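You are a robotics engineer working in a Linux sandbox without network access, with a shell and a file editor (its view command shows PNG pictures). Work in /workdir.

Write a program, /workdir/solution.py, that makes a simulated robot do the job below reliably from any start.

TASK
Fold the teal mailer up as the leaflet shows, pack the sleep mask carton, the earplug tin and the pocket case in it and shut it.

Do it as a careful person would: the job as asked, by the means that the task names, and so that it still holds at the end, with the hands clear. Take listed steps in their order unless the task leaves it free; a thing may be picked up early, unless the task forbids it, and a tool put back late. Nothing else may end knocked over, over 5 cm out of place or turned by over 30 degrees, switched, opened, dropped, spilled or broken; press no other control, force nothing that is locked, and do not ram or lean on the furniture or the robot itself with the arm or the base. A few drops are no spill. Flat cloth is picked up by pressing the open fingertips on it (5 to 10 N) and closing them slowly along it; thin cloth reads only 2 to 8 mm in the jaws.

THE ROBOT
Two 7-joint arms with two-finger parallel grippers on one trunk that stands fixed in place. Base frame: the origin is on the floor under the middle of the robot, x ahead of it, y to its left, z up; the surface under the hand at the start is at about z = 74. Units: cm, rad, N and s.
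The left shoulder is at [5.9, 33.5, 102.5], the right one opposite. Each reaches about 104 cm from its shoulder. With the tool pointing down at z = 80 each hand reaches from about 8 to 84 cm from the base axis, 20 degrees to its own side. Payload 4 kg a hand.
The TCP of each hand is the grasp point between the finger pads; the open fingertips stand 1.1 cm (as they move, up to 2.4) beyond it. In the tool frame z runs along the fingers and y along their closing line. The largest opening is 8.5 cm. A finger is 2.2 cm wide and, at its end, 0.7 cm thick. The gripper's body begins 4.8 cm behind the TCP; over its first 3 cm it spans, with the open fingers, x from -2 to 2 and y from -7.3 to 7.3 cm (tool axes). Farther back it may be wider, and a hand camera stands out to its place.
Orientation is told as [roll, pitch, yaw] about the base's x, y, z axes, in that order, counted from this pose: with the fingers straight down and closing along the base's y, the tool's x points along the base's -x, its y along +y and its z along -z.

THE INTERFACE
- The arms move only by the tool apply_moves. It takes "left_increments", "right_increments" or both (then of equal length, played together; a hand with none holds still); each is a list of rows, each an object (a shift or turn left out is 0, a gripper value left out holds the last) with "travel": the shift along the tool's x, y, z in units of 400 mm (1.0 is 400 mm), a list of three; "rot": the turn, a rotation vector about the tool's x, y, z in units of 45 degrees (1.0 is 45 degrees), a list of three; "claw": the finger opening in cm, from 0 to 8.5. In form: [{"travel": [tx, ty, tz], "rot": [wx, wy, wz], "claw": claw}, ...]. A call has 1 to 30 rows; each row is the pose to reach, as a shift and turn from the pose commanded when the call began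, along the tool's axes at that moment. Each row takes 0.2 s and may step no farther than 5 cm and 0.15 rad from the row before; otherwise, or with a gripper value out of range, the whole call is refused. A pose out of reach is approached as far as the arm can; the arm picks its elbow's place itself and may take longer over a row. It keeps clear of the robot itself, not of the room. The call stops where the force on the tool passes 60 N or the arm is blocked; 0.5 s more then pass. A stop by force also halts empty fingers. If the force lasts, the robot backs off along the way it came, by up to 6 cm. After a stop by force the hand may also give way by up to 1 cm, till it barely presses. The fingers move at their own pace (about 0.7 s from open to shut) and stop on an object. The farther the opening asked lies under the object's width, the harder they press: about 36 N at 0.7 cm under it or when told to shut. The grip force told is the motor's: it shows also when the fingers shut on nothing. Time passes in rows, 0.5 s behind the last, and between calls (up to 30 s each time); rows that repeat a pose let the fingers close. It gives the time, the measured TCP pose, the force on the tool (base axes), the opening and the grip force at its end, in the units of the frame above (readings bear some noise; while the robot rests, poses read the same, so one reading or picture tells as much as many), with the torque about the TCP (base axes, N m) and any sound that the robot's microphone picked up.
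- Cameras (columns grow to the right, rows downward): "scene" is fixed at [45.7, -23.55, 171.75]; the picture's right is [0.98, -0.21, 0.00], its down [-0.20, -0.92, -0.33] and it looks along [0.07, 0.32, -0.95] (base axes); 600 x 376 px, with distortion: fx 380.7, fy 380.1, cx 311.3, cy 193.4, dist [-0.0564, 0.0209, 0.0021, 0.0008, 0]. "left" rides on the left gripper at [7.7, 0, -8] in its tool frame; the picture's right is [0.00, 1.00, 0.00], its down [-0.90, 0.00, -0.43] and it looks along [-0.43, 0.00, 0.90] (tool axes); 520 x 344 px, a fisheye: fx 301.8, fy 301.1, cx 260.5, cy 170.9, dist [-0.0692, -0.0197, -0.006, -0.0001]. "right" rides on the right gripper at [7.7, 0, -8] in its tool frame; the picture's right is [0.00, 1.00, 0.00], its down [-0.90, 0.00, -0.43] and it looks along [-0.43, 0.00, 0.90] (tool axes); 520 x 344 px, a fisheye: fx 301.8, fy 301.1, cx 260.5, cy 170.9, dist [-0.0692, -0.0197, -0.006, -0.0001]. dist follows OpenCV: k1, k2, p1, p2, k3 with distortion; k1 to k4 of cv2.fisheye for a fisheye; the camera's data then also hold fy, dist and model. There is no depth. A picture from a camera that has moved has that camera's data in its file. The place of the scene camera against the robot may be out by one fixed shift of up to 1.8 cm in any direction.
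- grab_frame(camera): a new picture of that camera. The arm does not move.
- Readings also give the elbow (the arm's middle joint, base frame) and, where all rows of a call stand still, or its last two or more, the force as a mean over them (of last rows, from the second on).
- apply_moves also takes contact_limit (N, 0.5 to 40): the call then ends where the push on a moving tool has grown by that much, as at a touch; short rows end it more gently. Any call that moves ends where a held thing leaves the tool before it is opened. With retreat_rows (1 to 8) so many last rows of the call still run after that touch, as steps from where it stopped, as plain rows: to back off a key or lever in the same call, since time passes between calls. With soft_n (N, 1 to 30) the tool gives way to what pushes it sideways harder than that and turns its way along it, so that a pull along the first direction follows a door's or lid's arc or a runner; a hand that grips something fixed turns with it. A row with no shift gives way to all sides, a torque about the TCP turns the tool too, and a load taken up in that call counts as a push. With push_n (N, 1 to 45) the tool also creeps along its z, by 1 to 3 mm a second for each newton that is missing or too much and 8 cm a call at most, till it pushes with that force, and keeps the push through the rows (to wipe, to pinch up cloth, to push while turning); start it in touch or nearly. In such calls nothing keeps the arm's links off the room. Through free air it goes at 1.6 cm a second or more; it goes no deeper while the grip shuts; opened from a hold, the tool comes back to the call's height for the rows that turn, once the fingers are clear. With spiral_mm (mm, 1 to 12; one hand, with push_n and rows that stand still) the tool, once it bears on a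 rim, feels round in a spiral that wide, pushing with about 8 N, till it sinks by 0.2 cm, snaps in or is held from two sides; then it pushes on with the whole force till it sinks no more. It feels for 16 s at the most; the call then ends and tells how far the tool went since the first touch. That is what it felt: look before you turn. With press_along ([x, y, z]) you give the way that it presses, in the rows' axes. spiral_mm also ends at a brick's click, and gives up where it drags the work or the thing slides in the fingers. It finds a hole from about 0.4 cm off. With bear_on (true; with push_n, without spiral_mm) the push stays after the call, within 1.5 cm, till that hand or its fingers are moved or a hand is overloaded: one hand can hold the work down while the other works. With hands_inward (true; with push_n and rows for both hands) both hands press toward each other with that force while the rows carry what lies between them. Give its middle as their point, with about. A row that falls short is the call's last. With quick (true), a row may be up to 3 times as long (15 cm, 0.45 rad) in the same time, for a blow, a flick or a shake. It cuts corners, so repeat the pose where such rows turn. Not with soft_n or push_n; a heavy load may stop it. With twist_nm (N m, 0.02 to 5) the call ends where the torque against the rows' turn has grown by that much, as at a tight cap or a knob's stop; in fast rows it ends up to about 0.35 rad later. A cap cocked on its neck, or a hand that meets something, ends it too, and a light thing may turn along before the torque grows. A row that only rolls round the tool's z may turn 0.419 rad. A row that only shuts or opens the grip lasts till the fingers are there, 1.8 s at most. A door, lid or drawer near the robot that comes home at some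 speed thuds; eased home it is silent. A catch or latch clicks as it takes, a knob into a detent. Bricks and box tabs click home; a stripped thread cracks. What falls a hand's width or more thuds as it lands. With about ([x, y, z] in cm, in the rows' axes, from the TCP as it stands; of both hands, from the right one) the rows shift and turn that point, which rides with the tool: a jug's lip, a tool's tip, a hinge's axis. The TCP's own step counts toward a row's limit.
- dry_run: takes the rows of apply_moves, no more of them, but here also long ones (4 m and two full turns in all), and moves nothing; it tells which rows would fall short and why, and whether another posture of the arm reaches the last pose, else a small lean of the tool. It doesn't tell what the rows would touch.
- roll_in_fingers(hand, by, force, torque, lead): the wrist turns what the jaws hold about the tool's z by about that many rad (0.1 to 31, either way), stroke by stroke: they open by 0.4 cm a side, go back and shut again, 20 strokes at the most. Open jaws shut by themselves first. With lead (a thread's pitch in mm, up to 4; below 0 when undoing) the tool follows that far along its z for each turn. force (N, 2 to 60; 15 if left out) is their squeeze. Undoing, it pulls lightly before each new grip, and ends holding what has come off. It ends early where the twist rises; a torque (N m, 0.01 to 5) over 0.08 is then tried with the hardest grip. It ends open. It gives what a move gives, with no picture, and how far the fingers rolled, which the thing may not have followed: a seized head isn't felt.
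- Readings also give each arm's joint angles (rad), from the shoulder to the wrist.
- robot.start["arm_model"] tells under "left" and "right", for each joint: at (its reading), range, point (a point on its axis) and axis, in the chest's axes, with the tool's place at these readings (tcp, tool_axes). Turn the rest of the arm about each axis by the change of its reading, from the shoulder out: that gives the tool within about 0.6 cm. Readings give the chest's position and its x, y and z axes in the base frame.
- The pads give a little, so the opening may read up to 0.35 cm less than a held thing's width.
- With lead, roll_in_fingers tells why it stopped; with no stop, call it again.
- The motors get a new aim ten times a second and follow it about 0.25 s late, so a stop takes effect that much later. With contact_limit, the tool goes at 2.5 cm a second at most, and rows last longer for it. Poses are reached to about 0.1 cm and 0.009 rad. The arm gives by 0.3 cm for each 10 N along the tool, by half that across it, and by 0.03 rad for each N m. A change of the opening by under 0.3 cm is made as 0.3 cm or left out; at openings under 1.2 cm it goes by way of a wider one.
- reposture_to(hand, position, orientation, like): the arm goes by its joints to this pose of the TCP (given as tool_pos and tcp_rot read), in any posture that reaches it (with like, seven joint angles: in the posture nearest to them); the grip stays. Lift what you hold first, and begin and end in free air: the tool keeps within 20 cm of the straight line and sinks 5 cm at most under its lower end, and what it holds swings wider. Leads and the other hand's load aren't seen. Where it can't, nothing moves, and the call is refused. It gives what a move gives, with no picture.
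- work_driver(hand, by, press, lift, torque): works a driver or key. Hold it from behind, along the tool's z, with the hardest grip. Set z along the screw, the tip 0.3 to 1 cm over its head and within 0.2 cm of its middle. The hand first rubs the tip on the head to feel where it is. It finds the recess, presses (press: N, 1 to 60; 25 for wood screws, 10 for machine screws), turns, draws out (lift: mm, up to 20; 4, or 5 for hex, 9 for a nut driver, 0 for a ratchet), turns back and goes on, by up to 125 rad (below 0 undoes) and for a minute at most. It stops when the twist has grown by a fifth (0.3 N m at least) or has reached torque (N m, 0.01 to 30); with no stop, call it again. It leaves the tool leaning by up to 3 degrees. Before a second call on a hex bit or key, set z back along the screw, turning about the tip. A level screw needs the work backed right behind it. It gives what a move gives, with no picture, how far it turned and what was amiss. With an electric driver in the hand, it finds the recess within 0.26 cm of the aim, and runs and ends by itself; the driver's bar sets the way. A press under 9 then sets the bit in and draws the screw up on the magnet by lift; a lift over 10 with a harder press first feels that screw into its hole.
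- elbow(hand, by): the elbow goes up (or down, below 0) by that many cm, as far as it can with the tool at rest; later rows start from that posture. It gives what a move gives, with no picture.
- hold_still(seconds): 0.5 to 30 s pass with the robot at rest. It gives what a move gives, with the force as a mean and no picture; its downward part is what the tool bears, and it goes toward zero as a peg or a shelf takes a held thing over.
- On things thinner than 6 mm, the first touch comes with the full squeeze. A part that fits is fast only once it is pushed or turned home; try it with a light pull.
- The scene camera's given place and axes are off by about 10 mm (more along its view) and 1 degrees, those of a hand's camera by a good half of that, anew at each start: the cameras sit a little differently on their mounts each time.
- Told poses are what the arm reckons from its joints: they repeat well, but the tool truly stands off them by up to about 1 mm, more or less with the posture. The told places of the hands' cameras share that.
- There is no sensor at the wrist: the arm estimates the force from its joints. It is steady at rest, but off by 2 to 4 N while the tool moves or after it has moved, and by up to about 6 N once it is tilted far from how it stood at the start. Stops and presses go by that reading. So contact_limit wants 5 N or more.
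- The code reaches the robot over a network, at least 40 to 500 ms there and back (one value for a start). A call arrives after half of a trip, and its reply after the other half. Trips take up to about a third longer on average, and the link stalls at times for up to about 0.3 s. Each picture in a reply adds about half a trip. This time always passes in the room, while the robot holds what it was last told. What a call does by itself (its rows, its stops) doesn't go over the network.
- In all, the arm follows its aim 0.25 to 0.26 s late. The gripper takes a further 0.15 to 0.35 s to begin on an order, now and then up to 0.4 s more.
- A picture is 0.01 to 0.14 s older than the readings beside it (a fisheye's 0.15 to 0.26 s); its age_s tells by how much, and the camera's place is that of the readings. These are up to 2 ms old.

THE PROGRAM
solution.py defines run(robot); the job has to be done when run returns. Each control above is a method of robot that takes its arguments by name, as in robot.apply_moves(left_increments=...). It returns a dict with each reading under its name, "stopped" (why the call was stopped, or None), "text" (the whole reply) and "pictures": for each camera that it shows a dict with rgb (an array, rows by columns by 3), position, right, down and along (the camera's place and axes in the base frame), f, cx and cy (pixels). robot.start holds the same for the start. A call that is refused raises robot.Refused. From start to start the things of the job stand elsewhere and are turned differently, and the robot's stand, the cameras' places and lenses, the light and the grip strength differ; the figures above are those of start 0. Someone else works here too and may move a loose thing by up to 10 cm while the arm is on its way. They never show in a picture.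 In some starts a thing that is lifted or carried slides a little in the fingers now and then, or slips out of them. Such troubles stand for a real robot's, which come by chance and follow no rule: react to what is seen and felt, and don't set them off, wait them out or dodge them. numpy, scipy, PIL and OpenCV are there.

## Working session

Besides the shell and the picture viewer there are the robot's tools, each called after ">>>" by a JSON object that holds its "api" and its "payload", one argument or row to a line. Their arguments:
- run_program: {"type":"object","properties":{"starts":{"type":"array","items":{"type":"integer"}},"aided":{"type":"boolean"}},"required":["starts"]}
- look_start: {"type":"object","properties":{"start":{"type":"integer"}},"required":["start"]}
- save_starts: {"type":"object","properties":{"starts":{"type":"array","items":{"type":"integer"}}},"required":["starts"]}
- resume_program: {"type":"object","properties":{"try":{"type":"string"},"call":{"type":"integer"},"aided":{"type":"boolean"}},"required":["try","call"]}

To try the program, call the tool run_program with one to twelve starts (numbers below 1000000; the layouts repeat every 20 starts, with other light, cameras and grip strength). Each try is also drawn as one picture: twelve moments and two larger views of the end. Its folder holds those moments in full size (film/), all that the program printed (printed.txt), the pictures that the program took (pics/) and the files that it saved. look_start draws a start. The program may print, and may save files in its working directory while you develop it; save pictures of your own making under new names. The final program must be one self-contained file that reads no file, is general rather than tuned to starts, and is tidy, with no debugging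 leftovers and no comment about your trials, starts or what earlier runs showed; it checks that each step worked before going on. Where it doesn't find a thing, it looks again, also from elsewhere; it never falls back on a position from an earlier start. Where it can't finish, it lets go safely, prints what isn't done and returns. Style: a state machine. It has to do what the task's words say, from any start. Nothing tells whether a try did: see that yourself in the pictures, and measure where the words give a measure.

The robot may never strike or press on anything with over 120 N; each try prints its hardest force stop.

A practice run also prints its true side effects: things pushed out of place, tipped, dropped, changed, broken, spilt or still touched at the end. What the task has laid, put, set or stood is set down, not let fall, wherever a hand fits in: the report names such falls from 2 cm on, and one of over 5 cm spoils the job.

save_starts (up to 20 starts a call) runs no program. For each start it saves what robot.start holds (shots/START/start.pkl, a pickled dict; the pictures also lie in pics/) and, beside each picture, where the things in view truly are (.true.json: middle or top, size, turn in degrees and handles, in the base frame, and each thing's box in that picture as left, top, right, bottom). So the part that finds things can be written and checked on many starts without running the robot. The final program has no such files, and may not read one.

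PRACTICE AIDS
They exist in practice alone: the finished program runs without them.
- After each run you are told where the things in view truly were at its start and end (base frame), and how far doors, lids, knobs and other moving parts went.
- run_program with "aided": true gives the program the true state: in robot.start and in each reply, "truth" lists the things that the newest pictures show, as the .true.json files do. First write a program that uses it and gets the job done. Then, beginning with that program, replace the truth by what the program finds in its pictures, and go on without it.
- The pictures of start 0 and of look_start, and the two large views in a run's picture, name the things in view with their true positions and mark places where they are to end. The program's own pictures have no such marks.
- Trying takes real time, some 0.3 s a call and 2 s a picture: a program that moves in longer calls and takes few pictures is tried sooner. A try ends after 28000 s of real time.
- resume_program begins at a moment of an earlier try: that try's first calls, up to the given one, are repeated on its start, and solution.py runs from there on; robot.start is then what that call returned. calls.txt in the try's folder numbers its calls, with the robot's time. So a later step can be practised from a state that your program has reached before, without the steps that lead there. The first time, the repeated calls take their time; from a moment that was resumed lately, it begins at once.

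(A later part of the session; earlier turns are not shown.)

```bash
cd /workdir; cat src/a_head.py src/d_things.py
```

```text
"""Fold the teal mailer, pack three things in it and shut it.

Lengths are in cm and angles in degrees. A side is +1 (left) or -1 (right) and also names that hand.
The mailer's frame has its origin on the table under the middle of the floor panel, u toward the lid,
v to the left and z up.
"""
import re
from collections import namedtuple
from contextlib import suppress

import cv2
import numpy as np
from scipy.optimize import minimize
from scipy.signal import fftconvolve
from scipy.spatial.transform import Rotation

LEFT, RIGHT = 1, -1
HAND = {LEFT: "left", RIGHT: "right"}
TABLE = 74.0
UP = np.array([0.0, 0.0, 1.0])
FINGERS_DOWN = np.diag([-1.0, 1.0, -1.0])
SHUT_TIP = (0.0, 0.0, 2.4)

Pose = namedtuple("Pose", "p R claw")


class Trouble(Exception):
    """A step did not work; the state machine looks again and repeats it."""


class OutOfReach(Trouble):
    """An arm cannot follow its rows from the posture that it is in."""


# ---------------------------------------------------------------- geometry

def vec(*values):
    return np.array(values, float)


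def unit(v):
    return np.asarray(v, float) / np.linalg.norm(v)


def cos_sin(angle):
    return np.cos(np.radians(angle)), np.sin(np.radians(angle))


def wrap(angle, period=360.0):
    return (angle + period / 2) % period - period / 2


def turn(axis, angle):
    """Rotation matrix about an axis, which is a vector or one of 'x', 'y', 'z'."""
    if isinstance(axis, str):
        axis = np.eye(3)["xyz".index(axis)]
    return cv2.Rodrigues(np.radians(angle) * np.asarray(axis, float))[0]


def tool(twist, ahead=0.0, left=0.0):
    """Fingers down, twisted about the vertical, the wrist leaning ahead and to the left."""
    return cv2.Rodrigues(np.radians(vec(-left, ahead, 0)))[0] @ turn("z", twist) @ FINGERS_DOWN


def tip_length(opening):
    """How far the fingertips stand beyond the TCP at an opening."""
    return np.sqrt(5.75 ** 2 - (opening / 2 - 0.57) ** 2) - 3.32


class Frame:
    """An upright frame on the table."""

    def __init__(self, x=0.0, y=0.0, yaw=0.0):
        self.origin, self.yaw, self.axes = vec(x, y, TABLE), yaw, turn("z", yaw)

    def world(self, points):
        return self.origin + np.asarray(points, float) @ self.axes.T

    def local(self, points):
        return (np.asarray(points, float) - self.origin) @ self.axes

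    def pose(self, point, R, claw=None, at=SHUT_TIP):
        """The pose that brings the tool's point `at` to a point of this frame."""
        R = self.axes @ R
        return Pose(self.world(point) - R @ np.asarray(at, float), R, claw)


# ---------------------------------------------------------------- the table and the three things

def find_table_edge(pictures):
    """The x at which the dark floor gives way to the bright table top, or None."""
    xs = np.arange(6, 50, 0.25)
    grid = level_grid(xs, np.arange(-25, 50, 1.0), TABLE)
    votes = np.zeros(len(xs) - 4)
    for picture in pictures:
        light, seen = picture.from_above(picture.light, grid)
        plain = seen & (picture.from_above(picture.teal, grid)[0] < 0.3)
        step = (light[4:] > 1.4 * light[:-4]) & (light[4:] > 0.45 * picture.white)
        votes += np.sum(step & plain[4:] & plain[:-4], axis=1)
    votes = np.convolve(votes, [1, 2, 3, 2, 1], "same") / 9
    return xs[votes.argmax() + 2] if votes.max() > 40 else None


Thing = namedtuple("Thing", "length width grip symmetry upper lower")
Place = namedtuple("Place", "x y yaw top")

THICK, TRAY_FLOOR = 1.8, 0.4
THINGS = {                           # the outline that shows, and how far under the top its far and near edges lie
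    "carton": Thing(9.5, 4.8, grip=4.8, symmetry=180, upper=0.1, lower=1.9),
    "tin": Thing(4.8, 4.8, grip=5.3, symmetry=15, upper=0.1, lower=0.1),
    "case": Thing(3.35, 3.35, grip=3.5, symmetry=90, upper=0.6, lower=1.7),
}


def likeness(picture, name):
    """Per pixel, from 0 to 1, how much the colour is that of the navy carton, the orange tin or the purple case."""
    ground = (picture.light > 0.6 * picture.white) & (picture.teal < 0.1)
    rgb = cv2.GaussianBlur(picture.rgb, (0, 0), 1.0) / np.median(picture.rgb[ground], axis=0) + 0.02
    red, green, blue = rgb.transpose(2, 0, 1)

    def above(value, low, high):
        return np.clip((value - low) / (high - low), 0, 1)

    def near(image, size):
        return cv2.dilate(cv2.blur(image, (5, 5)), np.ones((size, size)))

    orange = above(red / blue, 1.5, 2.8) * above(red, 0.5, 0.7)
    if name == "tin":
        return orange
    vivid = above(np.minimum(red, blue) / green, 1.1, 1.2)
    navy = above(blue / np.maximum(red, green), 1.2, 1.45) * (1 - vivid)
    darker = (1 - green / cv2.morphologyEx(green, cv2.MORPH_CLOSE, np.ones((101, 101)))) * (1 - picture.teal)
    if name == "carton":
        return np.maximum(navy, near(navy, 17) * above(darker, 0.35, 0.65))
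    purple = np.maximum(vivid, above(np.minimum(red, blue) / green, 1.01, 1.07) * above(darker, 0.05, 0.15))
    shiny = 0.7 * above(darker, 0.2, 0.45) * above(green, 0.12, 0.2) * (1 - near(orange, 21))
    return np.max([purple, shiny, near(purple, 17) * above(darker, 0.35, 0.65)], axis=0) * (1 - near(navy, 9))


def rim(name):
    """Points round a thing's outline and the outward direction at each."""
    length, width = THINGS[name][:2]
    if name == "tin":
        normals = np.array([[*cos_sin(angle), 0] for angle in range(0, 360, 10)])
        return normals * length / 2, normals
    normals = np.repeat([(1, 0, 0), (-1, 0, 0), (0, 1, 0), (0, -1, 0)], 9, axis=0)
    along = np.tile(np.linspace(-0.8, 0.8, 9), 4)[:, None] * normals[:, [1, 0, 2]]
    return (normals + along) * vec(length / 2, width / 2, 0), normals


def find_thing(pictures, name, near, within, top, least):
    """A thing's place in a square round `near`, or None. Several pictures also tell how high it lies."""
    thing, maps, (points, normals), cell = THINGS[name], [likeness(p, name) for p in pictures], rim(name), 0.25
    grid = level_grid(*[np.arange(c - within - 6, c + within + 6, cell) for c in near[:2]], TABLE + top - thing.upper)
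    views = [p.from_above(m, grid) for p, m in zip(pictures, maps)]
    plan = (sum(m * seen for m, seen in views) / np.maximum(sum(seen for _, seen in views), 1)).astype(np.float32)
    trials = []
    for yaw in range(0, thing.symmetry, 10):
        kernel = np.zeros((61, 61), np.float32)
        for offset in (-0.9, -0.5, 0.7, 1.1):
            cells = np.round((points + offset * normals) @ turn("z", yaw).T / cell).astype(int) + 30
            np.add.at(kernel, (cells[:, 0], cells[:, 1]), -np.sign(offset))
        match = cv2.filter2D(plan, -1, kernel)[24:-24, 24:-24]
        trials.append((match.max(), *grid[24:-24, 24:-24].reshape(-1, 3)[match.argmax(), :2], yaw, top))

    def contrast(place, band):
        R = turn("z", place[2])
        outline, outward = vec(*place[:2], TABLE + place[3]) + points @ R.T, normals @ R.T
        steps = []
        for picture, image in zip(pictures, maps):
            faces_us = np.sum((picture.position - outline) * outward, axis=1, keepdims=True) > 0
            offsets = band * vec(-1, -0.6, -0.2, 0.2, 0.6, 1)[:, None, None] * outward
            edge = outline - UP * np.where(faces_us, thing.lower, thing.upper)
            values, seen = picture.from_above(image, edge + offsets)
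            steps.append((values[:3].mean(axis=0) - values[3:].mean(axis=0))[seen.all(axis=0)])
        steps, stiffness = np.concatenate(steps), 0.02 if len(pictures) > 1 else 1
        return steps.sum() / max(len(steps), 0.7 * len(points)) - stiffness * (place[3] - top) ** 2

    place = vec(*max(trials)[1:])
    for band in (1.4, 0.5):
        simplex = place + band * np.vstack([np.zeros(4), np.diag([0.8, 0.8, 10, 0.4])])
        place = minimize(lambda p: -contrast(p, band), place, method="Nelder-Mead",
                         options=dict(initial_simplex=simplex, xatol=0.02, fatol=0.001)).x
    CONTRAST.append(contrast(place, 0.5))
    return Place(*place) if contrast(place, 0.5) > least else None


def find_overturned_tin(pictures, near, within, top):
    """The tin's underside mirrors the room, so only its round edge tells it. Edge directions are complex squares."""
    cell, normals = 0.2, rim("tin")[1][:, :2]
    grid = level_grid(*[np.arange(c - within - 3, c + within + 3, cell) for c in near[:2]], TABLE + top - 0.2)
    ring, votes, views = np.zeros((31, 31), complex), 0, 0
    for radius in (2.5, 2.65):
        np.add.at(ring, tuple(np.round(normals.T * radius / cell).astype(int) + 15), (normals @ (1, -1j)) ** 2)
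    for picture in pictures:
        plan, seen = picture.from_above(np.log(picture.light + 0.1 * picture.white), grid)
        slope = cv2.Sobel(plan, -1, 0, 1) + 1j * cv2.Sobel(plan, -1, 1, 0)
        votes += fftconvolve(seen * slope ** 2 / (abs(slope) ** 2 + 0.06), ring, "same").real
        views += seen
    score = votes / np.maximum(views, min(2, len(pictures))) / (2 * len(normals))
    return Place(*grid.reshape(-1, 3)[score.argmax(), :2], 0.0, top) if score.max() > 0.52 else None


def find_upended(pictures, name, near, within):
    """A thing that stands on its edge shows as a narrow patch of its colour. Returns a frame with u across it."""
    cell = 0.25
    grid = level_grid(*[np.arange(c - within, c + within, cell) for c in near[:2]], TABLE + 2.5)
    views = [p.from_above(likeness(p, name), grid) for p in pictures]
    plan = sum(m * seen for m, seen in views) / np.maximum(sum(seen for _, seen in views), 2)
    count, labels = cv2.connectedComponents((plan > 0.75).astype(np.uint8))
    patches = [grid[labels == label][:, :2] for label in range(1, count)]
    patches = [patch for patch in patches if 1.5 < len(patch) * cell ** 2 < 5 * THINGS[name].length]
    if not patches:
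        return None
    patch = max(patches, key=len)
    across = np.linalg.eigh(np.cov(patch.T))[1][:, 0]
    return Frame(*patch.mean(axis=0), np.degrees(np.arctan2(across[1], across[0])))


CONTRAST = []


def tray_outline(places):
    """The tray lies across the carton, with the tin in its middle and the other two at its ends."""
    carton, tin, case = (vec(*places[name][:2]) for name in THINGS)
    axis = vec(*cos_sin(places["carton"].yaw + 90))
    axis *= np.sign(axis @ (tin + case - 2 * carton))
    middle = np.median([carton + 7.4 * axis, tin, case - 7.1 * axis], axis=0)
    return Frame(*middle, places["carton"].yaw).world(
        [(7.3 * a, 12.3 * b, 0) for k in np.linspace(-1, 1, 25) for a, b in ((k, 1), (k, -1), (1, k), (-1, k))])[:, :2]


def grasp_frame(name, places):
    """Where to take a thing: a frame on it, u pointing away from the hand's camera, with room for both fingers."""
    thing, place = THINGS[name], places[name]
    others = [Frame(*p[:3]).world(rim(other)[0] * 1.05) for other, p in places.items() if other != name]
    fingers = [(u, side * (thing.grip / 2 + out), 0) for u in (-1.1, 0, 1.1) for out in (0.5, 1.4) for side in HAND]

    def merit(frame):
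        room = [np.linalg.norm(frame.world(fingers)[:, None] - outline, axis=2).min() for outline in others]
        return min([1.2] + room) - 0.002 * abs(frame.yaw + 30)

    yaws = 12 - (12 - place.yaw) % thing.symmetry - np.arange(0, 180, thing.symmetry)
    return max((Frame(place.x, place.y, yaw) for yaw in yaws), key=merit)
```

```bash
cd /workdir; sed -n 1,140p src/f_job.py
```

```text
# ---------------------------------------------------------------- the state machine

SIDE_LEAN = {LEFT: 45, RIGHT: 64}    # the left elbow has to keep off the room's wall
PACKED_AT = {"carton": (0.5, CARD), "tin": (2.4, CARD + THICK), "case": (-2.3, CARD + THICK)}    # u and foot


def both(name):
    return [(name, side) for side in HAND]


def ears(side):
    return [("back ear", side), ("front ear", side)]


def roll(side):
    return [("outer", side), ("strip", side), ("inner", side)]


def title(state):
    name, subject, _ = state
    return name.replace("_", " ") + "".join(f" ({HAND.get(part, part)})" for part in subject)


class Job:
    """Each state does one step and checks it. After trouble the hands let go, look again and repeat the state."""

    STATES = [                       # the step, what it acts on, and the creases that it moves
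        ("survey", (), []),
        ("find_tray", (), []),
        ("square_up", (), []),
        ("raise_front_wall", (), ["front"] + both("front ear")),
        ("raise_back_wall", (), ["back", "front"]),
        ("crease_back_wall", (), ["back"] + both("back ear")),
        ("fold_ears", (LEFT,), ["front", "back"] + ears(LEFT)),
        ("fold_ears", (RIGHT,), ["front", "back"] + ears(RIGHT)),
        ("roll_side", (RIGHT,), roll(RIGHT) + ["front", "back"]),
        ("roll_side", (LEFT,), roll(LEFT)),
        *[("pack", (name,), []) for name in THINGS],
        ("fold_wing", (LEFT,), ["lid", ("wing", LEFT)]),
        ("fold_wing", (RIGHT,), ["lid", ("wing", RIGHT)]),
        ("shut_lid", (), ["lid", "tuck"]),
    ]
    TRIES = 5

    def __init__(self, robot):
        self.robot, self.arms = robot, Arms(robot)
        self.errors = {side: np.zeros(6) for side in HAND}
        self.box, self.edge, self.tray, self.places = flat_blank(), None, None, {}
        self.before, self.state, self.tries = self.box, 0, 0

    def run(self):
        while self.state < len(self.STATES):
            try:
                self.step(*self.STATES[self.state])
                self.state, self.tries, self.arms.clicks = self.state + 1, 0, 0
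            except (Trouble, self.robot.Refused) as trouble:
                print(f"{title(self.STATES[self.state])}: {trouble}")
                self.arms.let_go()
                self.tries += 1
                if self.tries == self.TRIES:
                    print("Not done:", ", ".join(map(title, self.STATES[self.state:])))
                    return
        print("The mailer is folded, packed and shut.")

    def step(self, name, subject, creases):
        self.arms.start_afresh(*HAND)
        if self.tries and self.tray is not None:
            self.look({crease: 100 for crease in creases}, aheads=(8, -16))
        self.before = dict(self.box)
        getattr(self, name)(*subject)

    # ------------------------------------------------------------ looking

    @property
    def frame(self):
        return Frame(self.box["x"], self.box["y"], self.box["yaw"])

    def shoot(self, side):
        reply = self.arms.listen(self.robot.grab_frame(camera=HAND[side]))
        return Picture(side, reply["pictures"][HAND[side]], self.errors[side])

    def look(self, spans=None, sides=HAND, target=(2, 0, 5), aheads=(-16,)):
        """Photograph the mailer with the free hands and measure its place and the angles in `spans`."""
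        arms, pictures = self.arms, []
        for ahead in aheads:
            arms.play({side: arms.way_home(side)[:not pictures]
                       + [view(side, self.frame.world(target), 75 * side, 34, ahead, 34 * side)] for side in sides})
            pictures += [self.shoot(side) for side in sides]
        self.measure(pictures, spans or {})
        return pictures

    def measure(self, pictures, spans):
        box, support = fit_mailer(pictures, self.box, self.before, spans)
        if support < 0.45:
            raise Trouble("the mailer does not look as expected")
        self.box = box

    def expect(self, crease, least):
        if self.box[crease] < least:
            raise Trouble(f"{crease} stands at only {self.box[crease]:.0f} degrees")

    def find(self, pictures, name, near, within, top=TRAY_FLOOR + THICK, least=0.42):
        """A thing's place, or None. After trouble the tin may have fallen on its face."""
        place = find_thing(pictures, name, near, within, top, least)
        if not place and name == "tin" and self.tries:
            return find_overturned_tin(pictures, near, within, top)
        return place

    def photograph(self, spot):
        """Pictures of a spot on the table from three sides."""
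        arms, pictures = self.arms, []
        arms.move(RIGHT, arms.way_home(RIGHT)[0])
        for twist, ahead, left in ((-170, 0, 0), (-90, 0, 20), (-10, -12, 0)):
            arms.move(RIGHT, view(RIGHT, vec(*spot[:2], TABLE + 2), twist, 35, ahead, left))
            pictures.append(self.shoot(RIGHT))
        return pictures

    def locate(self, near):
        """Note where the loose things round a spot lie. Returns their names."""
        pictures = self.photograph(near)
        found = {name: self.find(pictures, name, near, 18) for name in (THINGS if self.tray is None else self.places)}
        self.places.update({name: place for name, place in found.items() if place})
        return {name for name in found if found[name]}

    def search(self, name):
        """Look for a thing where it was last seen, then all over the right half of the table.

        One that was lost over the box and lies nowhere else is inside, even if it does not show there.
        """
        spots = [self.places[name]] if name in self.places else []
        for spot in spots + [(self.edge + x, y) for y in (-18, 0, -34) for x in (24, 10, 38)]:
            if name in self.locate(spot):
                return
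        if name not in self.places or not self.in_box(name):
            raise Trouble(f"the {name} is not in sight")

    def in_box(self, name, half_width=HALF_V + 0.5):
        u, v, _ = self.frame.local((*self.places[name][:2], 0))
        return abs(u) < HALF_U and abs(v) < half_width
```

```bash
cd /workdir; sed -n 395,682p src/f_job.py
```

```text
        outside = under._replace(p=under.p - 3.9 * under.R[:, 2])
        arms.move(side, outside._replace(p=outside.p + 13 * UP), outside)
        arms.move(holder, *tipped)
        arms.move(side, under, step=1.5)
        arms.move(holder, *tipped[::-1])
        for stretch in ((24, 34), (34, 48), (48, 64), (64, 82)):
            arms.move(side, *[under_side_flap(frame, side, a) for a in sweep(*stretch, 4)[1:]], step=1, pace=0.06)

    def lock_side(self, side):
        """Swing the inner wall down and squeeze it against the outer one until its tabs click into the floor."""
        arms, frame = self.arms, self.frame
        arms.move(side, rolling(frame, side, 4.7, 6.4), step=1)
        self.peek("level")
        arms.move(side, rolling(frame, side, 4.7, 3.5), step=1)
        for opening, z in ((4.6, 1.6), (3.8, 1.0), (3.0, 0.8), (2.3, 0.8), (1.7, 0.8), (1.3, 0.8)):
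            arms.move(side, astride_roll(frame, side, opening, z), step=0.5)
        self.peek("near")
        for opening, depth in ((0.95, 0.2), (0.6, 1.0), (0.9, 1.0), (0.6, 1.5), (0, 1.5)):
            arms.move(side, astride_roll(frame, side, opening, 0.7))
            if arms.opening(side) < 0.75:
                raise Trouble("the side wall is not between the jaws")
            arms.move(side, arms.shift(side, -depth * UP), step=0.3)
            arms.wait(4)
            self.peek("pressed")
            arms.move(side, arms.shift(side, depth * UP))
            if arms.clicks:
                break
        else:
            raise Trouble("the tabs do not click home")
        arms.grip(side, 3)
        arms.move(side, arms.shift(side, 8 * UP))

    def seat(self, side):
        """Press on the top of a locked side wall, which takes its tabs fully home. Tells if the hand bore on it."""
        self.arms.move(side, self.frame.pose((0, side * 8.2, 8), tool(0), 0))
        self.arms.move(side, self.frame.pose((0, side * 8.2, 4.8), tool(0)), step=0.3)
        bears = self.arms.force(side)[2] > 12
        self.arms.move(side, self.arms.shift(side, 4 * UP), step=0.7)
        return bears

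    def roll_side(self, side):
        """Raise a side flap, roll it over the two ears and lock it.

        For the first side the left hand holds the back wall just short of upright: if that wall leans out, its ear
        holds the roll up, and if it leans in, the roll lands on its top edge.
        """
        arms, holder = self.arms, -side
        self.draw_along(holder, self.box_route(14.0 if side == RIGHT else 10.0))
        self.look({"back": 10}, [side])
        frame = self.frame
        if self.box["outer", side] < 35:
            self.lift_side_flap(side)
        else:
            arms.move(side, rolling(frame, side, 17, 22), rolling(frame, side, 17, 8),
                      under_side_flap(frame, side, 82), step=2)
        arms.move(side, *[rolling(frame, side, *tip) for tip in ((8.2, 10.6), (6.5, 9.8), (5.2, 8.4))], step=1)
        self.peek("half")
        if side == RIGHT:
            self.leave_front_wall(holder)
            arms.start_afresh(holder)
            arms.move(holder, *[on_back_ear(frame, holder, self.box["back"], above, 4) for above in (11, 5, 0)])
            self.pinch(holder)
            arms.move(holder, *[on_back_ear(frame, holder, a) for a in sweep(self.box["back"], 87, 4)])
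            self.peek("upright")
        self.box.update(zip(roll(side) + ears(side), (90, 93, 86, 90, 90)))
        self.lock_side(side)
        seated = self.seat(side)
        arms.grip(holder, 4)
        arms.move(holder, arms.shift(holder, -10 * arms.goal[holder].R[:, 2]))
        self.box.update(front=89, back=89)
        self.look({("outer", side): 20, "lid": 10})
        self.expect(("outer", side), 82)
        if not seated:
            arms.move(side, self.frame.pose((0, side * 8.2, 24), tool(0), 0))
            if not self.seat(side):
                raise Trouble("the hand misses the top of the side wall")

    # ------------------------------------------------------------ states: packing

    def carry(self, name, *poses, **options):
        """Move the right hand with a thing in its jaws. If it is lost, remember where."""
        arms = self.arms
        why = arms.move(RIGHT, *poses, carrying=True, **options)
        if abs(arms.opening(RIGHT) + 0.1 - THINGS[name].grip) > 0.45 or "left the tool" in (why or ""):
            self.places[name] = Place(*arms.point(RIGHT)[:2], self.places[name].yaw, TRAY_FLOOR + THICK)
            raise Trouble(f"the {name} is not in the jaws")

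    def make_room(self, name):
        """Draw the box so far to the left that the hand can come down on a thing."""
        self.move_along(self.box_route(np.clip(self.places[name].y + 23, self.box["y"], 26)))

    def lay_flat(self, name):
        """If a thing has fallen on its edge, tip it toward the tray with a stroke that passes over flat things."""
        for _ in range(3):
            place = self.places[name]
            pictures = self.photograph(place)
            frame = not self.find(pictures, name, place, 18) and find_upended(pictures, name, place, 14)
            if not frame:
                return
            self.places[name] = Place(*frame.origin[:2], *place[2:])
            if self.in_box(name):
                return
            self.make_room(name)
            reach, R = np.copysign(3.6, frame.local((*self.tray.mean(axis=0), 0))[0]), tool(frame.yaw // 90 * -90 - 90)
            self.arms.move(RIGHT, *[frame.pose((-reach, 0, z), R, 0) for z in (24, 6)])
            self.arms.move(RIGHT, *[frame.pose((u, 0, 2.7), R) for u in (-reach, reach)], step=0.5, contact_limit=9)

    def between_walls(self, name):
        """A frame on a thing in the box. The walls hide its ends, but they also limit where it can lie."""
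        u, v, _ = self.frame.local((*self.places[name][:2], 0))
        slack = max(0.0, HALF_U - 1 - THINGS[name].length / 2)
        return Frame(*self.frame.world((np.clip(u, -slack, slack), v, 0))[:2], self.box["yaw"])

    def pick(self, name):
        """Hover over a thing until a picture shows it right between the jaws, then take it."""
        def aim():
            return self.between_walls(name) if inside else grasp_frame(name, self.places)

        arms, width, inside = self.arms, THINGS[name].grip, self.in_box(name)
        frame = aim()
        arms.move(RIGHT, on_thing(frame, name, (0, 0, 24), 8.5))
        for _ in range(5):
            arms.move(RIGHT, on_thing(frame, name, (0, 0, 10)))
            picture, place, aimed = self.shoot(RIGHT), self.places[name], frame
            place = (self.find([picture], name, place, 4, place.top)
                     or not inside and self.find([picture], name, place, 12, place.top))
            self.places[name] = place or self.places[name]
            frame = aim()
            if np.linalg.norm(frame.origin - aimed.origin) < 0.6 and abs(frame.yaw - aimed.yaw) < 25:
                break
        foot = np.clip(self.places[name].top - THICK - 0.2, TRAY_FLOOR - 0.1 * self.tries, 3)
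        foot, opening = (PACKED_AT[name][1] + 0.1, width + 2) if inside else (foot, width + 1.1)
        arms.move(RIGHT, on_thing(frame, name, (0, 0, 7), opening), on_thing(frame, name, (0, 0, foot + 2.3)))
        arms.move(RIGHT, on_thing(frame, name, (0, 0, foot)), step=0.5, contact_limit=9)
        if frame.local(arms.point(RIGHT, open_tips(width)))[2] > foot + 1.4:
            raise Trouble(f"a finger has met something beside the {name}")
        arms.grip(RIGHT, width - 0.8)
        self.carry(name, on_thing(frame, name, (0, 0, foot + 2.6)), step=1)
        return frame

    def pack(self, name):
        """Carry a thing round the upright lid and set it down on the box's middle line.

        The hand has room only there, so the carton goes on the floor and the other two go on top of it.
        A thing that has slipped into the box is taken again and set down properly, if the jaws can get at it.
        """
        arms, (u, foot) = self.arms, PACKED_AT[name]
        way_round = [(-1.5, -22, 4.0), (-1.5, -16, 8.5), (-1.5, -10, 8.5)]
        arms.rest(LEFT)
        if self.tries:
            self.lay_flat(name)
        self.search(name)
        if not self.in_box(name):
            self.make_room(name)
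        elif self.in_box(name, 2.0) and self.tries < 3:
            self.places[name], way_round = self.places[name]._replace(top=foot + THICK), []
        else:
            print(f"The {name} has slipped into the box and stays as it fell.")
            del self.places[name]
            return
        source, frame, entry = self.pick(name), self.frame, 0.0 if name == "carton" else u
        way_in = [on_thing(source, name, (0, 0, 4.0 if way_round else 8.5)),
                  *[on_thing(frame, name, point) for point in way_round]]
        self.carry(name, *way_in, on_thing(frame, name, (entry, 0, 8.5)), step=3)
        self.peek("over")
        for _ in range(3):
            if name == "carton":
                frame = self.aim_carton()
            way_down = (entry, 0, 8.5), (entry, 0, foot + 0.9), (u, 0, foot + 0.6), (u, 0, CARD - 0.2)
            self.carry(name, *[on_thing(frame, name, point) for point in way_down], step=0.5, contact_limit=9)
            if frame.local(arms.point(RIGHT))[2] < 5:
                break
            self.carry(name, on_thing(frame, name, (entry, 0, 8.5)))
            self.measure([self.shoot(RIGHT)], {})
            frame = self.frame
        else:
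            self.carry(name, *way_in[::-1], step=3)
            self.carry(name, on_thing(source, name, (0, 0, 0)), step=0.5, contact_limit=9)
            raise Trouble(f"the {name} does not go in")
        self.peek("down")
        arms.grip(RIGHT, THINGS[name].grip + 0.9)
        arms.move(RIGHT, arms.shift(RIGHT, 3 * UP), on_thing(frame, name, (0, 0, 14)), step=1.5)
        self.peek("inside")
        arms.move(RIGHT, on_thing(frame, name, (-3, -8, 26), 8.5))
        self.check_packed(name, Place(*frame.world((u, 0, 0))[:2], frame.yaw, foot + THICK))

    def check_packed(self, name, place):
        """Measure the box anew and see that a thing lies where it was set down; if in doubt, look all round."""
        self.places[name] = place
        if not self.find(self.look(), name, place, 3, place.top, least=0.3):
            self.locate(place)
        if not self.in_box(name):
            raise Trouble(f"the {name} is not in the box")
        del self.places[name]

    def aim_carton(self):
        """The carton has little room, so see how it sits in the jaws. Returns the box's frame, shifted to suit."""
        frame, foot = self.frame, self.arms.point(RIGHT, open_tips(THINGS["carton"].grip)) - 0.45 * UP
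        held = self.find([self.shoot(RIGHT)], "carton", foot, 2.5, foot[2] - TABLE + THICK)
        slid = (vec(held.x, held.y, 0) - foot) @ frame.axes[:, 0] if held else 0.0
        return Frame(*frame.world((-np.clip(slid, -0.8, 2.5), 0, 0))[:2], frame.yaw)

    # ------------------------------------------------------------ states: shutting

    def fold_wing(self, side):
        """One hand holds the lid's top edge while the other folds the wing on its side."""
        self.move_along(self.box_route(10.0))
        arms, frame, wing = self.arms, self.frame, ("wing", side)
        arms.move(side, frame.pose((6, 20 * side, 26), tool(90 * side, 0, 45 * side), 0))
        arms.move(-side, on_lid_edge(frame, -side, 13, 5), on_lid_edge(frame, -side, 0, 5))
        self.pinch(-side)
        self.fold_flap(side, 1, (HALF_U, LID_V, 13.0), along=4.0, start=0, most=168,
                       swing=64 - 0.6 * SIDE_LEAN[side], hold=0)
        arms.move(side, arms.shift(side, 8 * UP))
        arms.grip(-side, 5)
        arms.move(-side, on_lid_edge(frame, -side, 13, 5))
        self.box[wing] = 85
        self.look({wing: 85, "lid": 10})
        self.expect(wing, 78)

    def crease_tuck(self):
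        """Pinch the tuck from the right, bend the lid far down and back, then the tuck."""
        arms, frame, lid, tuck = self.arms, self.frame, self.box["lid"], self.box["tuck"]
        arms.move(RIGHT, frame.pose((6, -22, 24), tool(-90, 0, -75), 4), frame.pose((6, -22, 22), tool(-180, 0, -85)),
                  on_tuck(frame, lid, tuck, -14), on_tuck(frame, lid, tuck))
        self.pinch(RIGHT)
        self.check_hold()
        bends = ((lid, tuck), (42, 15), (80, 10), (42, 45), (42, 97), (42, 52))
        arms.move(RIGHT, *[on_tuck(frame, *b) for pair in zip(bends, bends[1:]) for b in sweep(*pair, 6)[1:]])
        arms.grip(RIGHT, 4)
        arms.move(RIGHT, on_tuck(frame, 42, 52, -18), frame.pose((-5, -18, 24), tool(-90, 0, -60), 8))
        self.box.update(lid=40, tuck=46)

    def hold_down(self):
        """The left hand, nearly level, bears on the top of the left wall, where it is clear of the lid and its wing."""
        def holding(v, z):
            return self.frame.pose((3.2, v, z), tool(180, 0, 80), 0, (0, -0.7, 2.4))

        self.arms.move(LEFT, holding(12.5, 24), holding(11, 7.6), holding(8.35, 7.4))
        self.arms.move(LEFT, holding(8.35, 5.5), step=0.4)
        self.check_hold()

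    def check_hold(self):
        if self.arms.force(LEFT)[2] < 6:
            raise Trouble("the left hand does not bear on the box")

    def steer_tuck(self):
        """With a fingertip on the lid and one on the tuck, bend the tuck under and lower it behind the front wall."""
        def follow(*bends):
            for pair in zip(bends, bends[1:]):
                arms.move(RIGHT, *[cage(frame, *bend) for bend in sweep(*pair, 3)[1:]])
                self.check_hold()
                self.peek("cage")

        arms, frame, start = self.arms, self.frame, (self.box["lid"], self.box["tuck"], 3.8)
        arms.move(RIGHT, cage(frame, *start, 3), cage(frame, *start, 0.3))
        follow(start, (58, 68, 3.8), (58, 82, 3.8), (51, 97, 3.8), (47, 112, 3.8))
        for tuck in (122, 130, 138):
            way_in = (47, 112, 3.8), (47, tuck, 3.8), (60, tuck, 3.6), (70, tuck - 9, 2.9)
            follow(*way_in)
            if np.linalg.norm(arms.force(RIGHT)) < 10:
                return
            follow(*way_in[::-1])
        raise Trouble("the tuck does not pass the front wall")

    def shut_lid(self):
        """The left hand holds the box down; the right one steers the tuck in and presses the lid home."""
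        arms, frame = self.arms, self.frame
        self.hold_down()
        if self.box["tuck"] < 35:
            self.crease_tuck()
        self.peek("creased")
        self.check_hold()
        arms.move(RIGHT, frame.pose((-4, -4, 23), tool(-90, 0, -20), 8.5))
        if self.box["lid"] < 72:
            self.steer_tuck()
        arms.move(RIGHT, on_lid(frame, 70))
        self.peek("onlid")
        arms.move(RIGHT, *[on_lid(frame, a) for a in (78, 85, 90, 93)], step=0.4)
        self.peek("shut")
        arms.move(RIGHT, on_lid(frame, 90, 8), step=0.6)
        self.unpress(LEFT)
        self.box.update(lid=90, tuck=88)
        self.look({"lid": 50})
        self.expect("lid", 83)
        arms.rest(*HAND)
```

```bash
cd /workdir; grep -n "HALF_U\b.*=\|RIM\b\|CARD *[,=]" src/* | head -20; grep -n "def on_thing" -A14 src/e_moves.py; grep -n "def open_tips" -A5 src/e_moves.py; cat dev/x_235.py; cat dev/mk; cat dev/vt.py; grep -n "" runs/119_start235/calls.txt | sed -n 180,230p | cut -c1-170; ls runs/119_start235; cat runs/119_start235/printed.txt
```

```text
src/c_vision.py:54:CARD = 0.27
src/c_vision.py:55:HALF_U, HALF_V = 5.65, 8.83          # the floor panel, from its middle to its creases
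src/c_vision.py:57:RIM = WALL + CARD / 2                # height of the lid's crease
src/e_moves.py:111:    return vec(HALF_U, RIM) + LID * direction(lid)[0], direction(lid), direction(lid + tuck)
src/f_job.py:376:            self.fold_flap(side, 1, (HALF_U + 0.3, EAR_V, 2.6), along=3.8, start=self.box[back_ear], most=168,
src/f_job.py:380:            self.fold_flap(side, -1, (HALF_U, EAR_V, 3.0), along=3.6, start=self.box[front_ear], most=162,
src/f_job.py:606:        self.fold_flap(side, 1, (HALF_U, LID_V, 13.0), along=4.0, start=0, most=168,
143:def on_thing(frame, name, point, claw=None):
144-    """The right hand's jaws on a thing whose foot is at that point. With the tin the hand leans off the lid."""
145-    lean = 15 if name == "tin" else 3
146-    return frame.pose(np.add(point, (0, 0, 0.4 + 1.1 * cos_sin(lean)[1])), tool(0, -lean), claw,
147-                      open_tips(THINGS[name].grip))
148-
149-
17:def open_tips(opening, x=0.0, y=0.0):
18-    return x, y, tip_length(max(opening, 1.0))
19-
20-
21-def view(side, target, twist, distance, ahead=0.0, left=0.0):
22-    """The hand's camera looks at a point of the room from that distance."""
def run(robot):
    try:
        job=Dev(Wrapped(robot)); job.__dict__.update(pickle.P.load(open('/workdir/tmp/job235.pkl','rb'))); job.robot.n=295
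        job.tries=1; job.places={k:Place(*v) for k,v in job.places.items()}; job.places['carton']=Place(*job.frame.world((0.5,0,0))[:2],0,2.2); job.before=dict(job.box)
        job.run(); log(job.robot.n,'end',job.arms.reply['clock'])
    except SystemExit: pass
    except Exception: log(traceback.format_exc()[-900:])
#!/bin/bash
# usage: mk 'PEEK=[..]; ...'
cd /workdir; cat src/[a-f]_*.py > solution.py
echo "TRUTH=True; HALT=True; STOP=None; PEEK=[]; CAMS=('scene','left','right'); $1" >> solution.py
cat dev/harness.py >> solution.py; [ -n "$2" ] && cat $2 >> solution.py
python3 -c "import ast;ast.parse(open('solution.py').read())"
import sys,glob,json,time
exec(''.join(open(f'/workdir/src/{f}.py').read() for f in ('a_head','b_arms','c_vision')))
np.set_printoptions(precision=2,suppress=True,linewidth=200)
def loadpic(f,err=None):
    d=json.load(open(f[:-4]+'.json')); d['rgb']=cv2.imread(f)[:,:,::-1]; s=1 if 'left' in f.split('/')[-1] else -1
    p=Picture(s,d,np.zeros(6) if err is None else np.array(err[s])); p.file=f; return p
def draw(p,state,edges=True):
    im=np.clip((p.rgb[:,:,::-1]/p.white)**0.8*215,0,255).astype('u1').copy(); pl=place_panels(state)
    for n,(R,t) in pl.items():
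        P=outline_samples(n,0.35)[0]@R.T+t; v=~hidden(P,p.position,pl)
        for q in p.project(P[v]): cv2.circle(im,(int(round(q[0])),int(round(q[1]))),0,(0,0,255),-1)
    if edges:
        for n,face,px,ac,found in match_edges(p,pl,3):
            for q,f in zip(px,found): cv2.circle(im,(int(round(q[0])),int(round(q[1]))),1,(0,255,255) if f else (255,0,255),-1)
    cv2.putText(im,p.file.split('/')[-1][:-4],(4,14),0,0.5,(0,255,255),1)
    return im
def sheet(ims,cols,out='/tmp/m.png',sc=1):
    ims=list(ims)
    while len(ims)%cols: ims.append(np.zeros_like(ims[0]))
    im=np.vstack([np.hstack(ims[i:i+cols]) for i in range(0,len(ims),cols)])
    cv2.imwrite(out,im if sc==1 else cv2.resize(im,None,fx=sc,fy=sc,interpolation=cv2.INTER_AREA))
180:180 464.8 s apply_moves
181:181 466.8 s apply_moves
182:182 468.7 s apply_moves
183:183 470.9 s apply_moves
184:184 472.6 s apply_moves
185:185 475.2 s apply_moves
186:186 477.2 s apply_moves
187:187 478.8 s apply_moves
188:188 480.9 s apply_moves
189:189 482.3 s apply_moves
190:190 483.6 s apply_moves
191:191 490.1 s apply_moves
192:192 491.1 s reposture_to
193:193 495.2 s apply_moves
194:194 496.6 s apply_moves
195:195 498.5 s apply_moves
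196:196 499.7 s apply_moves
197:197 500.8 s apply_moves
198:198 502.4 s apply_moves
199:199 503.8 s apply_moves
200:200 505.1 s apply_moves
201:201 506.8 s apply_moves
202:202 507.6 s apply_moves
203:203 508.8 s apply_moves
204:204 510.1 s apply_moves
205:205 511.3 s apply_moves
206:206 512.1 s apply_moves
207:207 516.6 s hold_still
208:208 517.4 s apply_moves
209:209 518.7 s apply_moves
210:210 520.4 s apply_moves
211:211 522.5 s apply_moves
212:212 525.2 s apply_moves
213:213 527.0 s apply_moves
214:214 528.1 s apply_moves
215:215 529.4 s apply_moves
216:216 533.4 s apply_moves
217:217 533.4 s grab_frame
218:218 533.5 s grab_frame
219:219 537.0 s apply_moves
220:220 537.8 s reposture_to
221:221 538.5 s reposture_to
222:222 542.9 s apply_moves
223:223 544.5 s apply_moves
224:224 547.2 s apply_moves
225:225 549.5 s apply_moves
226:226 549.5 s grab_frame
227:227 553.0 s apply_moves
228:228 555.0 s apply_moves
229:229 556.1 s apply_moves
230:230 558.1 s apply_moves
calls.txt
ckpt0295.pkl
ckpt0339.pkl
ckpt0363.pkl
ckpt0406.pkl
ckpt0431.pkl
ckpt0531.pkl
ckpt0581.pkl
film
film.png
joints.txt
log.txt
look0304.pkl
look0338.pkl
look0372.pkl
look0405.pkl
look0440.pkl
look0540.pkl
look0580.pkl
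pics
printed.txt
solution.py
pack (tin): the tin is not in the jaws
pack (case): the case is not in the jaws
pack (case): the case is not in the jaws
```

```bash
cd /workdir; cat src/b_arms.py; sed -n 140,200p src/f_job.py
```

```text
# ---------------------------------------------------------------- arms

def lean_and_twist(side, R):
    """An orientation as lean (a rotation vector) and twist, counted so that the wrist can follow."""
    back = -R[:, 2]
    axis = np.cross(UP, back)
    size = np.linalg.norm(axis)
    lean = axis / size * np.arctan2(size, back[2]) if size > 1e-9 else np.zeros(3)
    flat = cv2.Rodrigues(-lean)[0] @ R @ FINGERS_DOWN
    twist = side * np.degrees(np.arctan2(flat[1, 0], flat[0, 0]))
    return np.r_[lean, np.radians(side * ((twist + 62) % 360 - 62))]


def shoulder(side):
    return vec(5.9, 33.5 * side, 102.5)


def arm_span(side, pose):
    """From the shoulder to the wrist; the arm bends and stretches between about 25 and 72 cm."""
    return pose.p - 31 * pose.R[:, 2] - shoulder(side)


def within_reach(side, place, make):
    """make(ahead, left) with the least lean toward or away from the shoulder that leaves the arm some slack."""
    toward = unit((shoulder(side) - place)[:2])
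    poses = [make(*(lean * toward)) for lean in sorted(range(-24, 50, 3), key=abs)]
    return min(poses, key=lambda pose: max(20.0, abs(np.linalg.norm(arm_span(side, pose)) - 48)))


def roomy_lean(make):
    """A sideways lean for the left hand's pose make(lean) at which that arm is not cramped."""
    return max((20, 10, 30, 0, 35, -10, -20), key=lambda lean: min(27.0, np.linalg.norm(arm_span(LEFT, make(lean)))))


FELL_SHORT = "out of reach"


class Arms:
    """Moves both hands through lists of poses."""

    HOME = {LEFT: Pose(vec(41, 50, 102), tool(90), None), RIGHT: Pose(vec(43, -38, 102), tool(-90), None)}
    POSTURE = {LEFT: [-0.35, 0.25, 0.1, 1.7, 0.0, 1.2, 2.0], RIGHT: [-0.55, 0.3, -0.3, 1.7, 0.1, 1.2, 1.9]}

    def __init__(self, robot):
        self.robot, self.reply, self.clicks = robot, robot.start, 0
        self.base = {side: self.measured(side) for side in HAND}
        self.goal = dict(self.base)

    def measured(self, side):
        R = Rotation.from_euler("xyz", self.reply[HAND[side] + "_tcp_rot"]).as_matrix() @ FINGERS_DOWN
        return Pose(np.array(self.reply[HAND[side] + "_tool_pos"], float), R, None)

    def point(self, side, at=SHUT_TIP):
        pose = self.measured(side)
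        return pose.p + pose.R @ np.asarray(at, float)

    def is_at(self, side, pose):
        now = self.measured(side)
        return np.linalg.norm(now.p - pose.p) < 1.3 and Rotation.from_matrix(now.R.T @ pose.R).magnitude() < 0.12

    def opening(self, side):
        return self.reply[HAND[side] + "_opening"]

    def force(self, side):
        return np.array(self.reply[HAND[side] + "_force"], float)

    def listen(self, reply):
        self.clicks += sum(line.count("click") for line in reply["text"].splitlines() if "heard" in line)
        return reply

    def note(self, reply):
        self.reply = self.listen(reply)

    def path(self, side, keys, step, pace):
        p, R = self.base[side][:2]
        rows = []
        for key in keys:
            a, b = lean_and_twist(side, R), lean_and_twist(side, key.R)
            count = max(1, int(np.ceil(max(np.linalg.norm(key.p - p) / step, np.linalg.norm(b - a) / pace) - 1e-6)))
            for part in np.arange(1, count + 1) / count:
                mid = a + (b - a) * part
                Q = cv2.Rodrigues(mid[:3])[0] @ turn("z", np.degrees(mid[3])) @ FINGERS_DOWN
                rows.append(Pose(p + (key.p - p) * part, Q, key.claw))
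            p, R = key[:2]
        return rows

    def increments(self, side, rows):
        p, R = self.base[side][:2]
        return [dict(travel=(R.T @ (row.p - p) / 40).tolist(),
                     rot=(Rotation.from_matrix(R.T @ row.R).as_rotvec() / (np.pi / 4)).tolist(),
                     **({} if row.claw is None else {"claw": float(np.clip(row.claw, 0, 8.5))})) for row in rows]

    def play(self, keys, step=4.0, pace=0.12, carrying=False, **options):
        """Take each hand in `keys` through its poses. Returns why it stopped early, or None.

        A grip that is loosened on purpose also ends a call; unless something is carried, the rest is played then.
        """
        paths = {side: self.path(side, poses, step, pace) for side, poses in keys.items()}
        self.goal.update({side: Pose(*path[-1][:2], None) for side, path in paths.items()})
        done, length = 0, max(map(len, paths.values()))
        while done < length:
            for side in HAND:
                if side not in paths and self.base[side].p is not self.goal[side].p:
                    paths[side] = [self.goal[side]]
            count = min(30, length - done)
            rows = {side: [path[min(i, len(path) - 1)] for i in range(done, done + count)]
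                    for side, path in paths.items()}
            self.note(self.robot.apply_moves(
                **{HAND[side] + "_increments": self.increments(side, rows[side]) for side in rows}, **options))
            why = self.reply["stopped"]
            if not why and "as far as the arm can" in self.reply["text"] and not all(
                    self.is_at(side, rows[side][-1]) for side in rows):
                why = FELL_SHORT
            if not why:
                self.base.update({side: rows[side][-1] for side in rows})
                done += count
                continue
            self.base = {side: self.measured(side) for side in HAND}
            if "left the tool" in why and not carrying:
                row = re.search(r"in row (\d+)", self.reply["text"])
                done += int(row.group(1)) - 1 if row else 0
                for side in paths:
                    rest = paths[side][min(done, len(paths[side]) - 1):]
                    paths[side] = self.path(side, rest, step, pace)
                done, length = 0, max(map(len, paths.values()))
                continue
            self.goal.update({side: self.base[side] for side in keys})
            if "contact_limit" in options or carrying and "left the tool" in why:
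                return why
            raise (OutOfReach if why == FELL_SHORT else Trouble)(why)
        return None

    def move(self, side, *keys, **options):
        return self.play({side: keys}, **options)

    def wait(self, seconds):
        self.note(self.robot.hold_still(seconds=seconds))

    def shift(self, side, by, claw=None):
        """The hand's present goal, shifted."""
        return Pose(self.goal[side].p + by, self.goal[side].R, claw)

    def grip(self, side, claw):
        self.move(side, self.shift(side, 0, claw))

    def way_home(self, side):
        """Straight up to a safe height, then over to the hand's resting place."""
        above = self.shift(side, UP * max(0.0, TABLE + 27 - self.goal[side].p[2]))
        span = arm_span(side, above)
        return [above._replace(p=above.p - unit(span) * max(0.0, np.linalg.norm(span) - 69)), self.HOME[side]]

    def rest(self, *sides):
        self.play({side: self.way_home(side) for side in sides})

    def reposture(self, side, pose, like):
        """Go by the joints to a pose in free air, in the posture that is nearest to these joint angles."""
        angles = Rotation.from_matrix(pose.R @ FINGERS_DOWN).as_euler("xyz")
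        for _ in range(4):
            with suppress(self.robot.Refused):
                self.note(self.robot.reposture_to(hand=HAND[side], position=pose.p.tolist(),
                                                  orientation=angles.tolist(), like=like))
                self.base[side] = self.goal[side] = self.measured(side)
                return
        raise Trouble("the arm finds no way into its posture")

    def start_afresh(self, *sides):
        """Bring these arms to their resting places in a known posture. A wound-up arm goes there by its joints."""
        try:
            self.rest(*sides)
        except OutOfReach:
            self.play({side: self.way_home(side)[:1] for side in sides})
        for side in sides:
            self.reposture(side, self.HOME[side], self.POSTURE[side])

    def pinches(self, side):
        return 0.12 < self.opening(side) < 0.75

    def let_go(self):
        """Set down what is carried, open the hands and draw them back; the one that holds the card goes last."""
        self.goal = dict(self.base)
        if self.opening(RIGHT) > 3 and self.reply["right_gripper_force"] > 10:
            with suppress(Trouble, self.robot.Refused):
                self.move(RIGHT, self.shift(RIGHT, (TABLE - self.point(RIGHT)[2]) * UP), step=0.5, contact_limit=9)
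        for side in sorted(HAND, key=lambda side: (self.pinches(side), -self.point(side)[2])):
            for length in (0.7, 11.0):
                with suppress(Trouble, self.robot.Refused):
                    claw = max(3.0, self.opening(side) + 1) if length < 1 and self.opening(side) > 0.12 else None
                    self.move(side, self.shift(side, -length * self.goal[side].R[:, 2], claw), step=2.5)
        for side in HAND:
            with suppress(Trouble, self.robot.Refused):
                self.move(side, *self.way_home(side), step=2.5)



    # ------------------------------------------------------------ where the mailer has room

    def clear_of_tray(self, x, y, yaw):
        """The pose, moved to the left as far as the low parts of the mailer need to pass the tray."""
        placed = place_panels({**self.box, "x": x, "y": y, "yaw": yaw})
        card = np.vstack([SAMPLES[name][0] @ R.T + t for name, (R, t) in placed.items()])
        gaps = self.tray[:, None] - card[card[:, 2] < TABLE + 3, :2]
        return vec(x, y + np.max(gaps[abs(gaps[..., 0]) < 1.0, 1] + 1.0, initial=0.0), yaw)

    def route(self, x, y=14.0, count=12):
        """Poses from where the mailer lies to its working place at that x, square to the robot."""
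        start = vec(self.box["x"], self.box["y"], wrap(self.box["yaw"]))
        return np.array([start] + [self.clear_of_tray(*pose)
                                   for pose in np.linspace(start, self.clear_of_tray(x, y, 0.0), count)[1:]])

    def box_route(self, y):
        """The route to that y, or as near as the tray allows, at a distance where both arms work freely."""
        return self.route(max(45.0, self.edge + 15), y)

    # ------------------------------------------------------------ moves that several states share

    def press(self, side, point, R, depth, claw=0, slide=0.0):
        """Come down on a flat panel and hold it to the table."""
        at = open_tips(claw)
        low = vec(*point, CARD + 1.1 * abs(R[2, 0]) + (claw / 2 + 0.45) * abs(R[2, 1]))
        self.arms.move(side, self.frame.pose(low + 9 * UP, R, claw, at), self.frame.pose(low + UP, R, claw, at))
        self.arms.move(side, self.frame.pose(low, R, claw, at),
                       self.frame.pose(low + (slide, 0, -depth), R, claw, at), step=0.5)
        if self.arms.force(side)[2] < 8:
            raise Trouble("the hand does not bear on the card")

    def unpress(self, side):
        self.arms.move(side, self.arms.shift(side, 2.5 * UP), step=0.7)

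    def pinch(self, side):
        self.arms.grip(side, 0)
        if not self.arms.pinches(side):
            raise Trouble("no card between the jaws")

    def take_front_wall(self, side):
        """Pinch the front wall and hold it upright."""
        forward = 3.5 * cos_sin(self.box["front"])[0]
        self.arms.move(side, *[on_front_wall(self.frame, side, 90, z, 6, forward) for z in (19, 4)],
                       on_front_wall(self.frame, side, claw=6))
        self.pinch(side)
        self.box["front"] = 90

    def leave_front_wall(self, side):
        self.arms.grip(side, 4)
        self.arms.move(side, on_front_wall(self.frame, side, along=13))
        self.box["front"] = 89 if self.box["outer", RIGHT] > 80 else 84

    def draw_along(self, side, route):
        """Take the mailer by its front wall, draw it over the table and keep hold of it."""
        self.take_front_wall(side)
        self.arms.move(side, *[on_front_wall(Frame(*pose), side) for pose in route[1:]], step=1.5)
        self.box.update(zip(POSE_KEYS, route[-1]))

    def move_along(self, route):
        """Bring the mailer to the end of a route, unless it is near enough already."""
```

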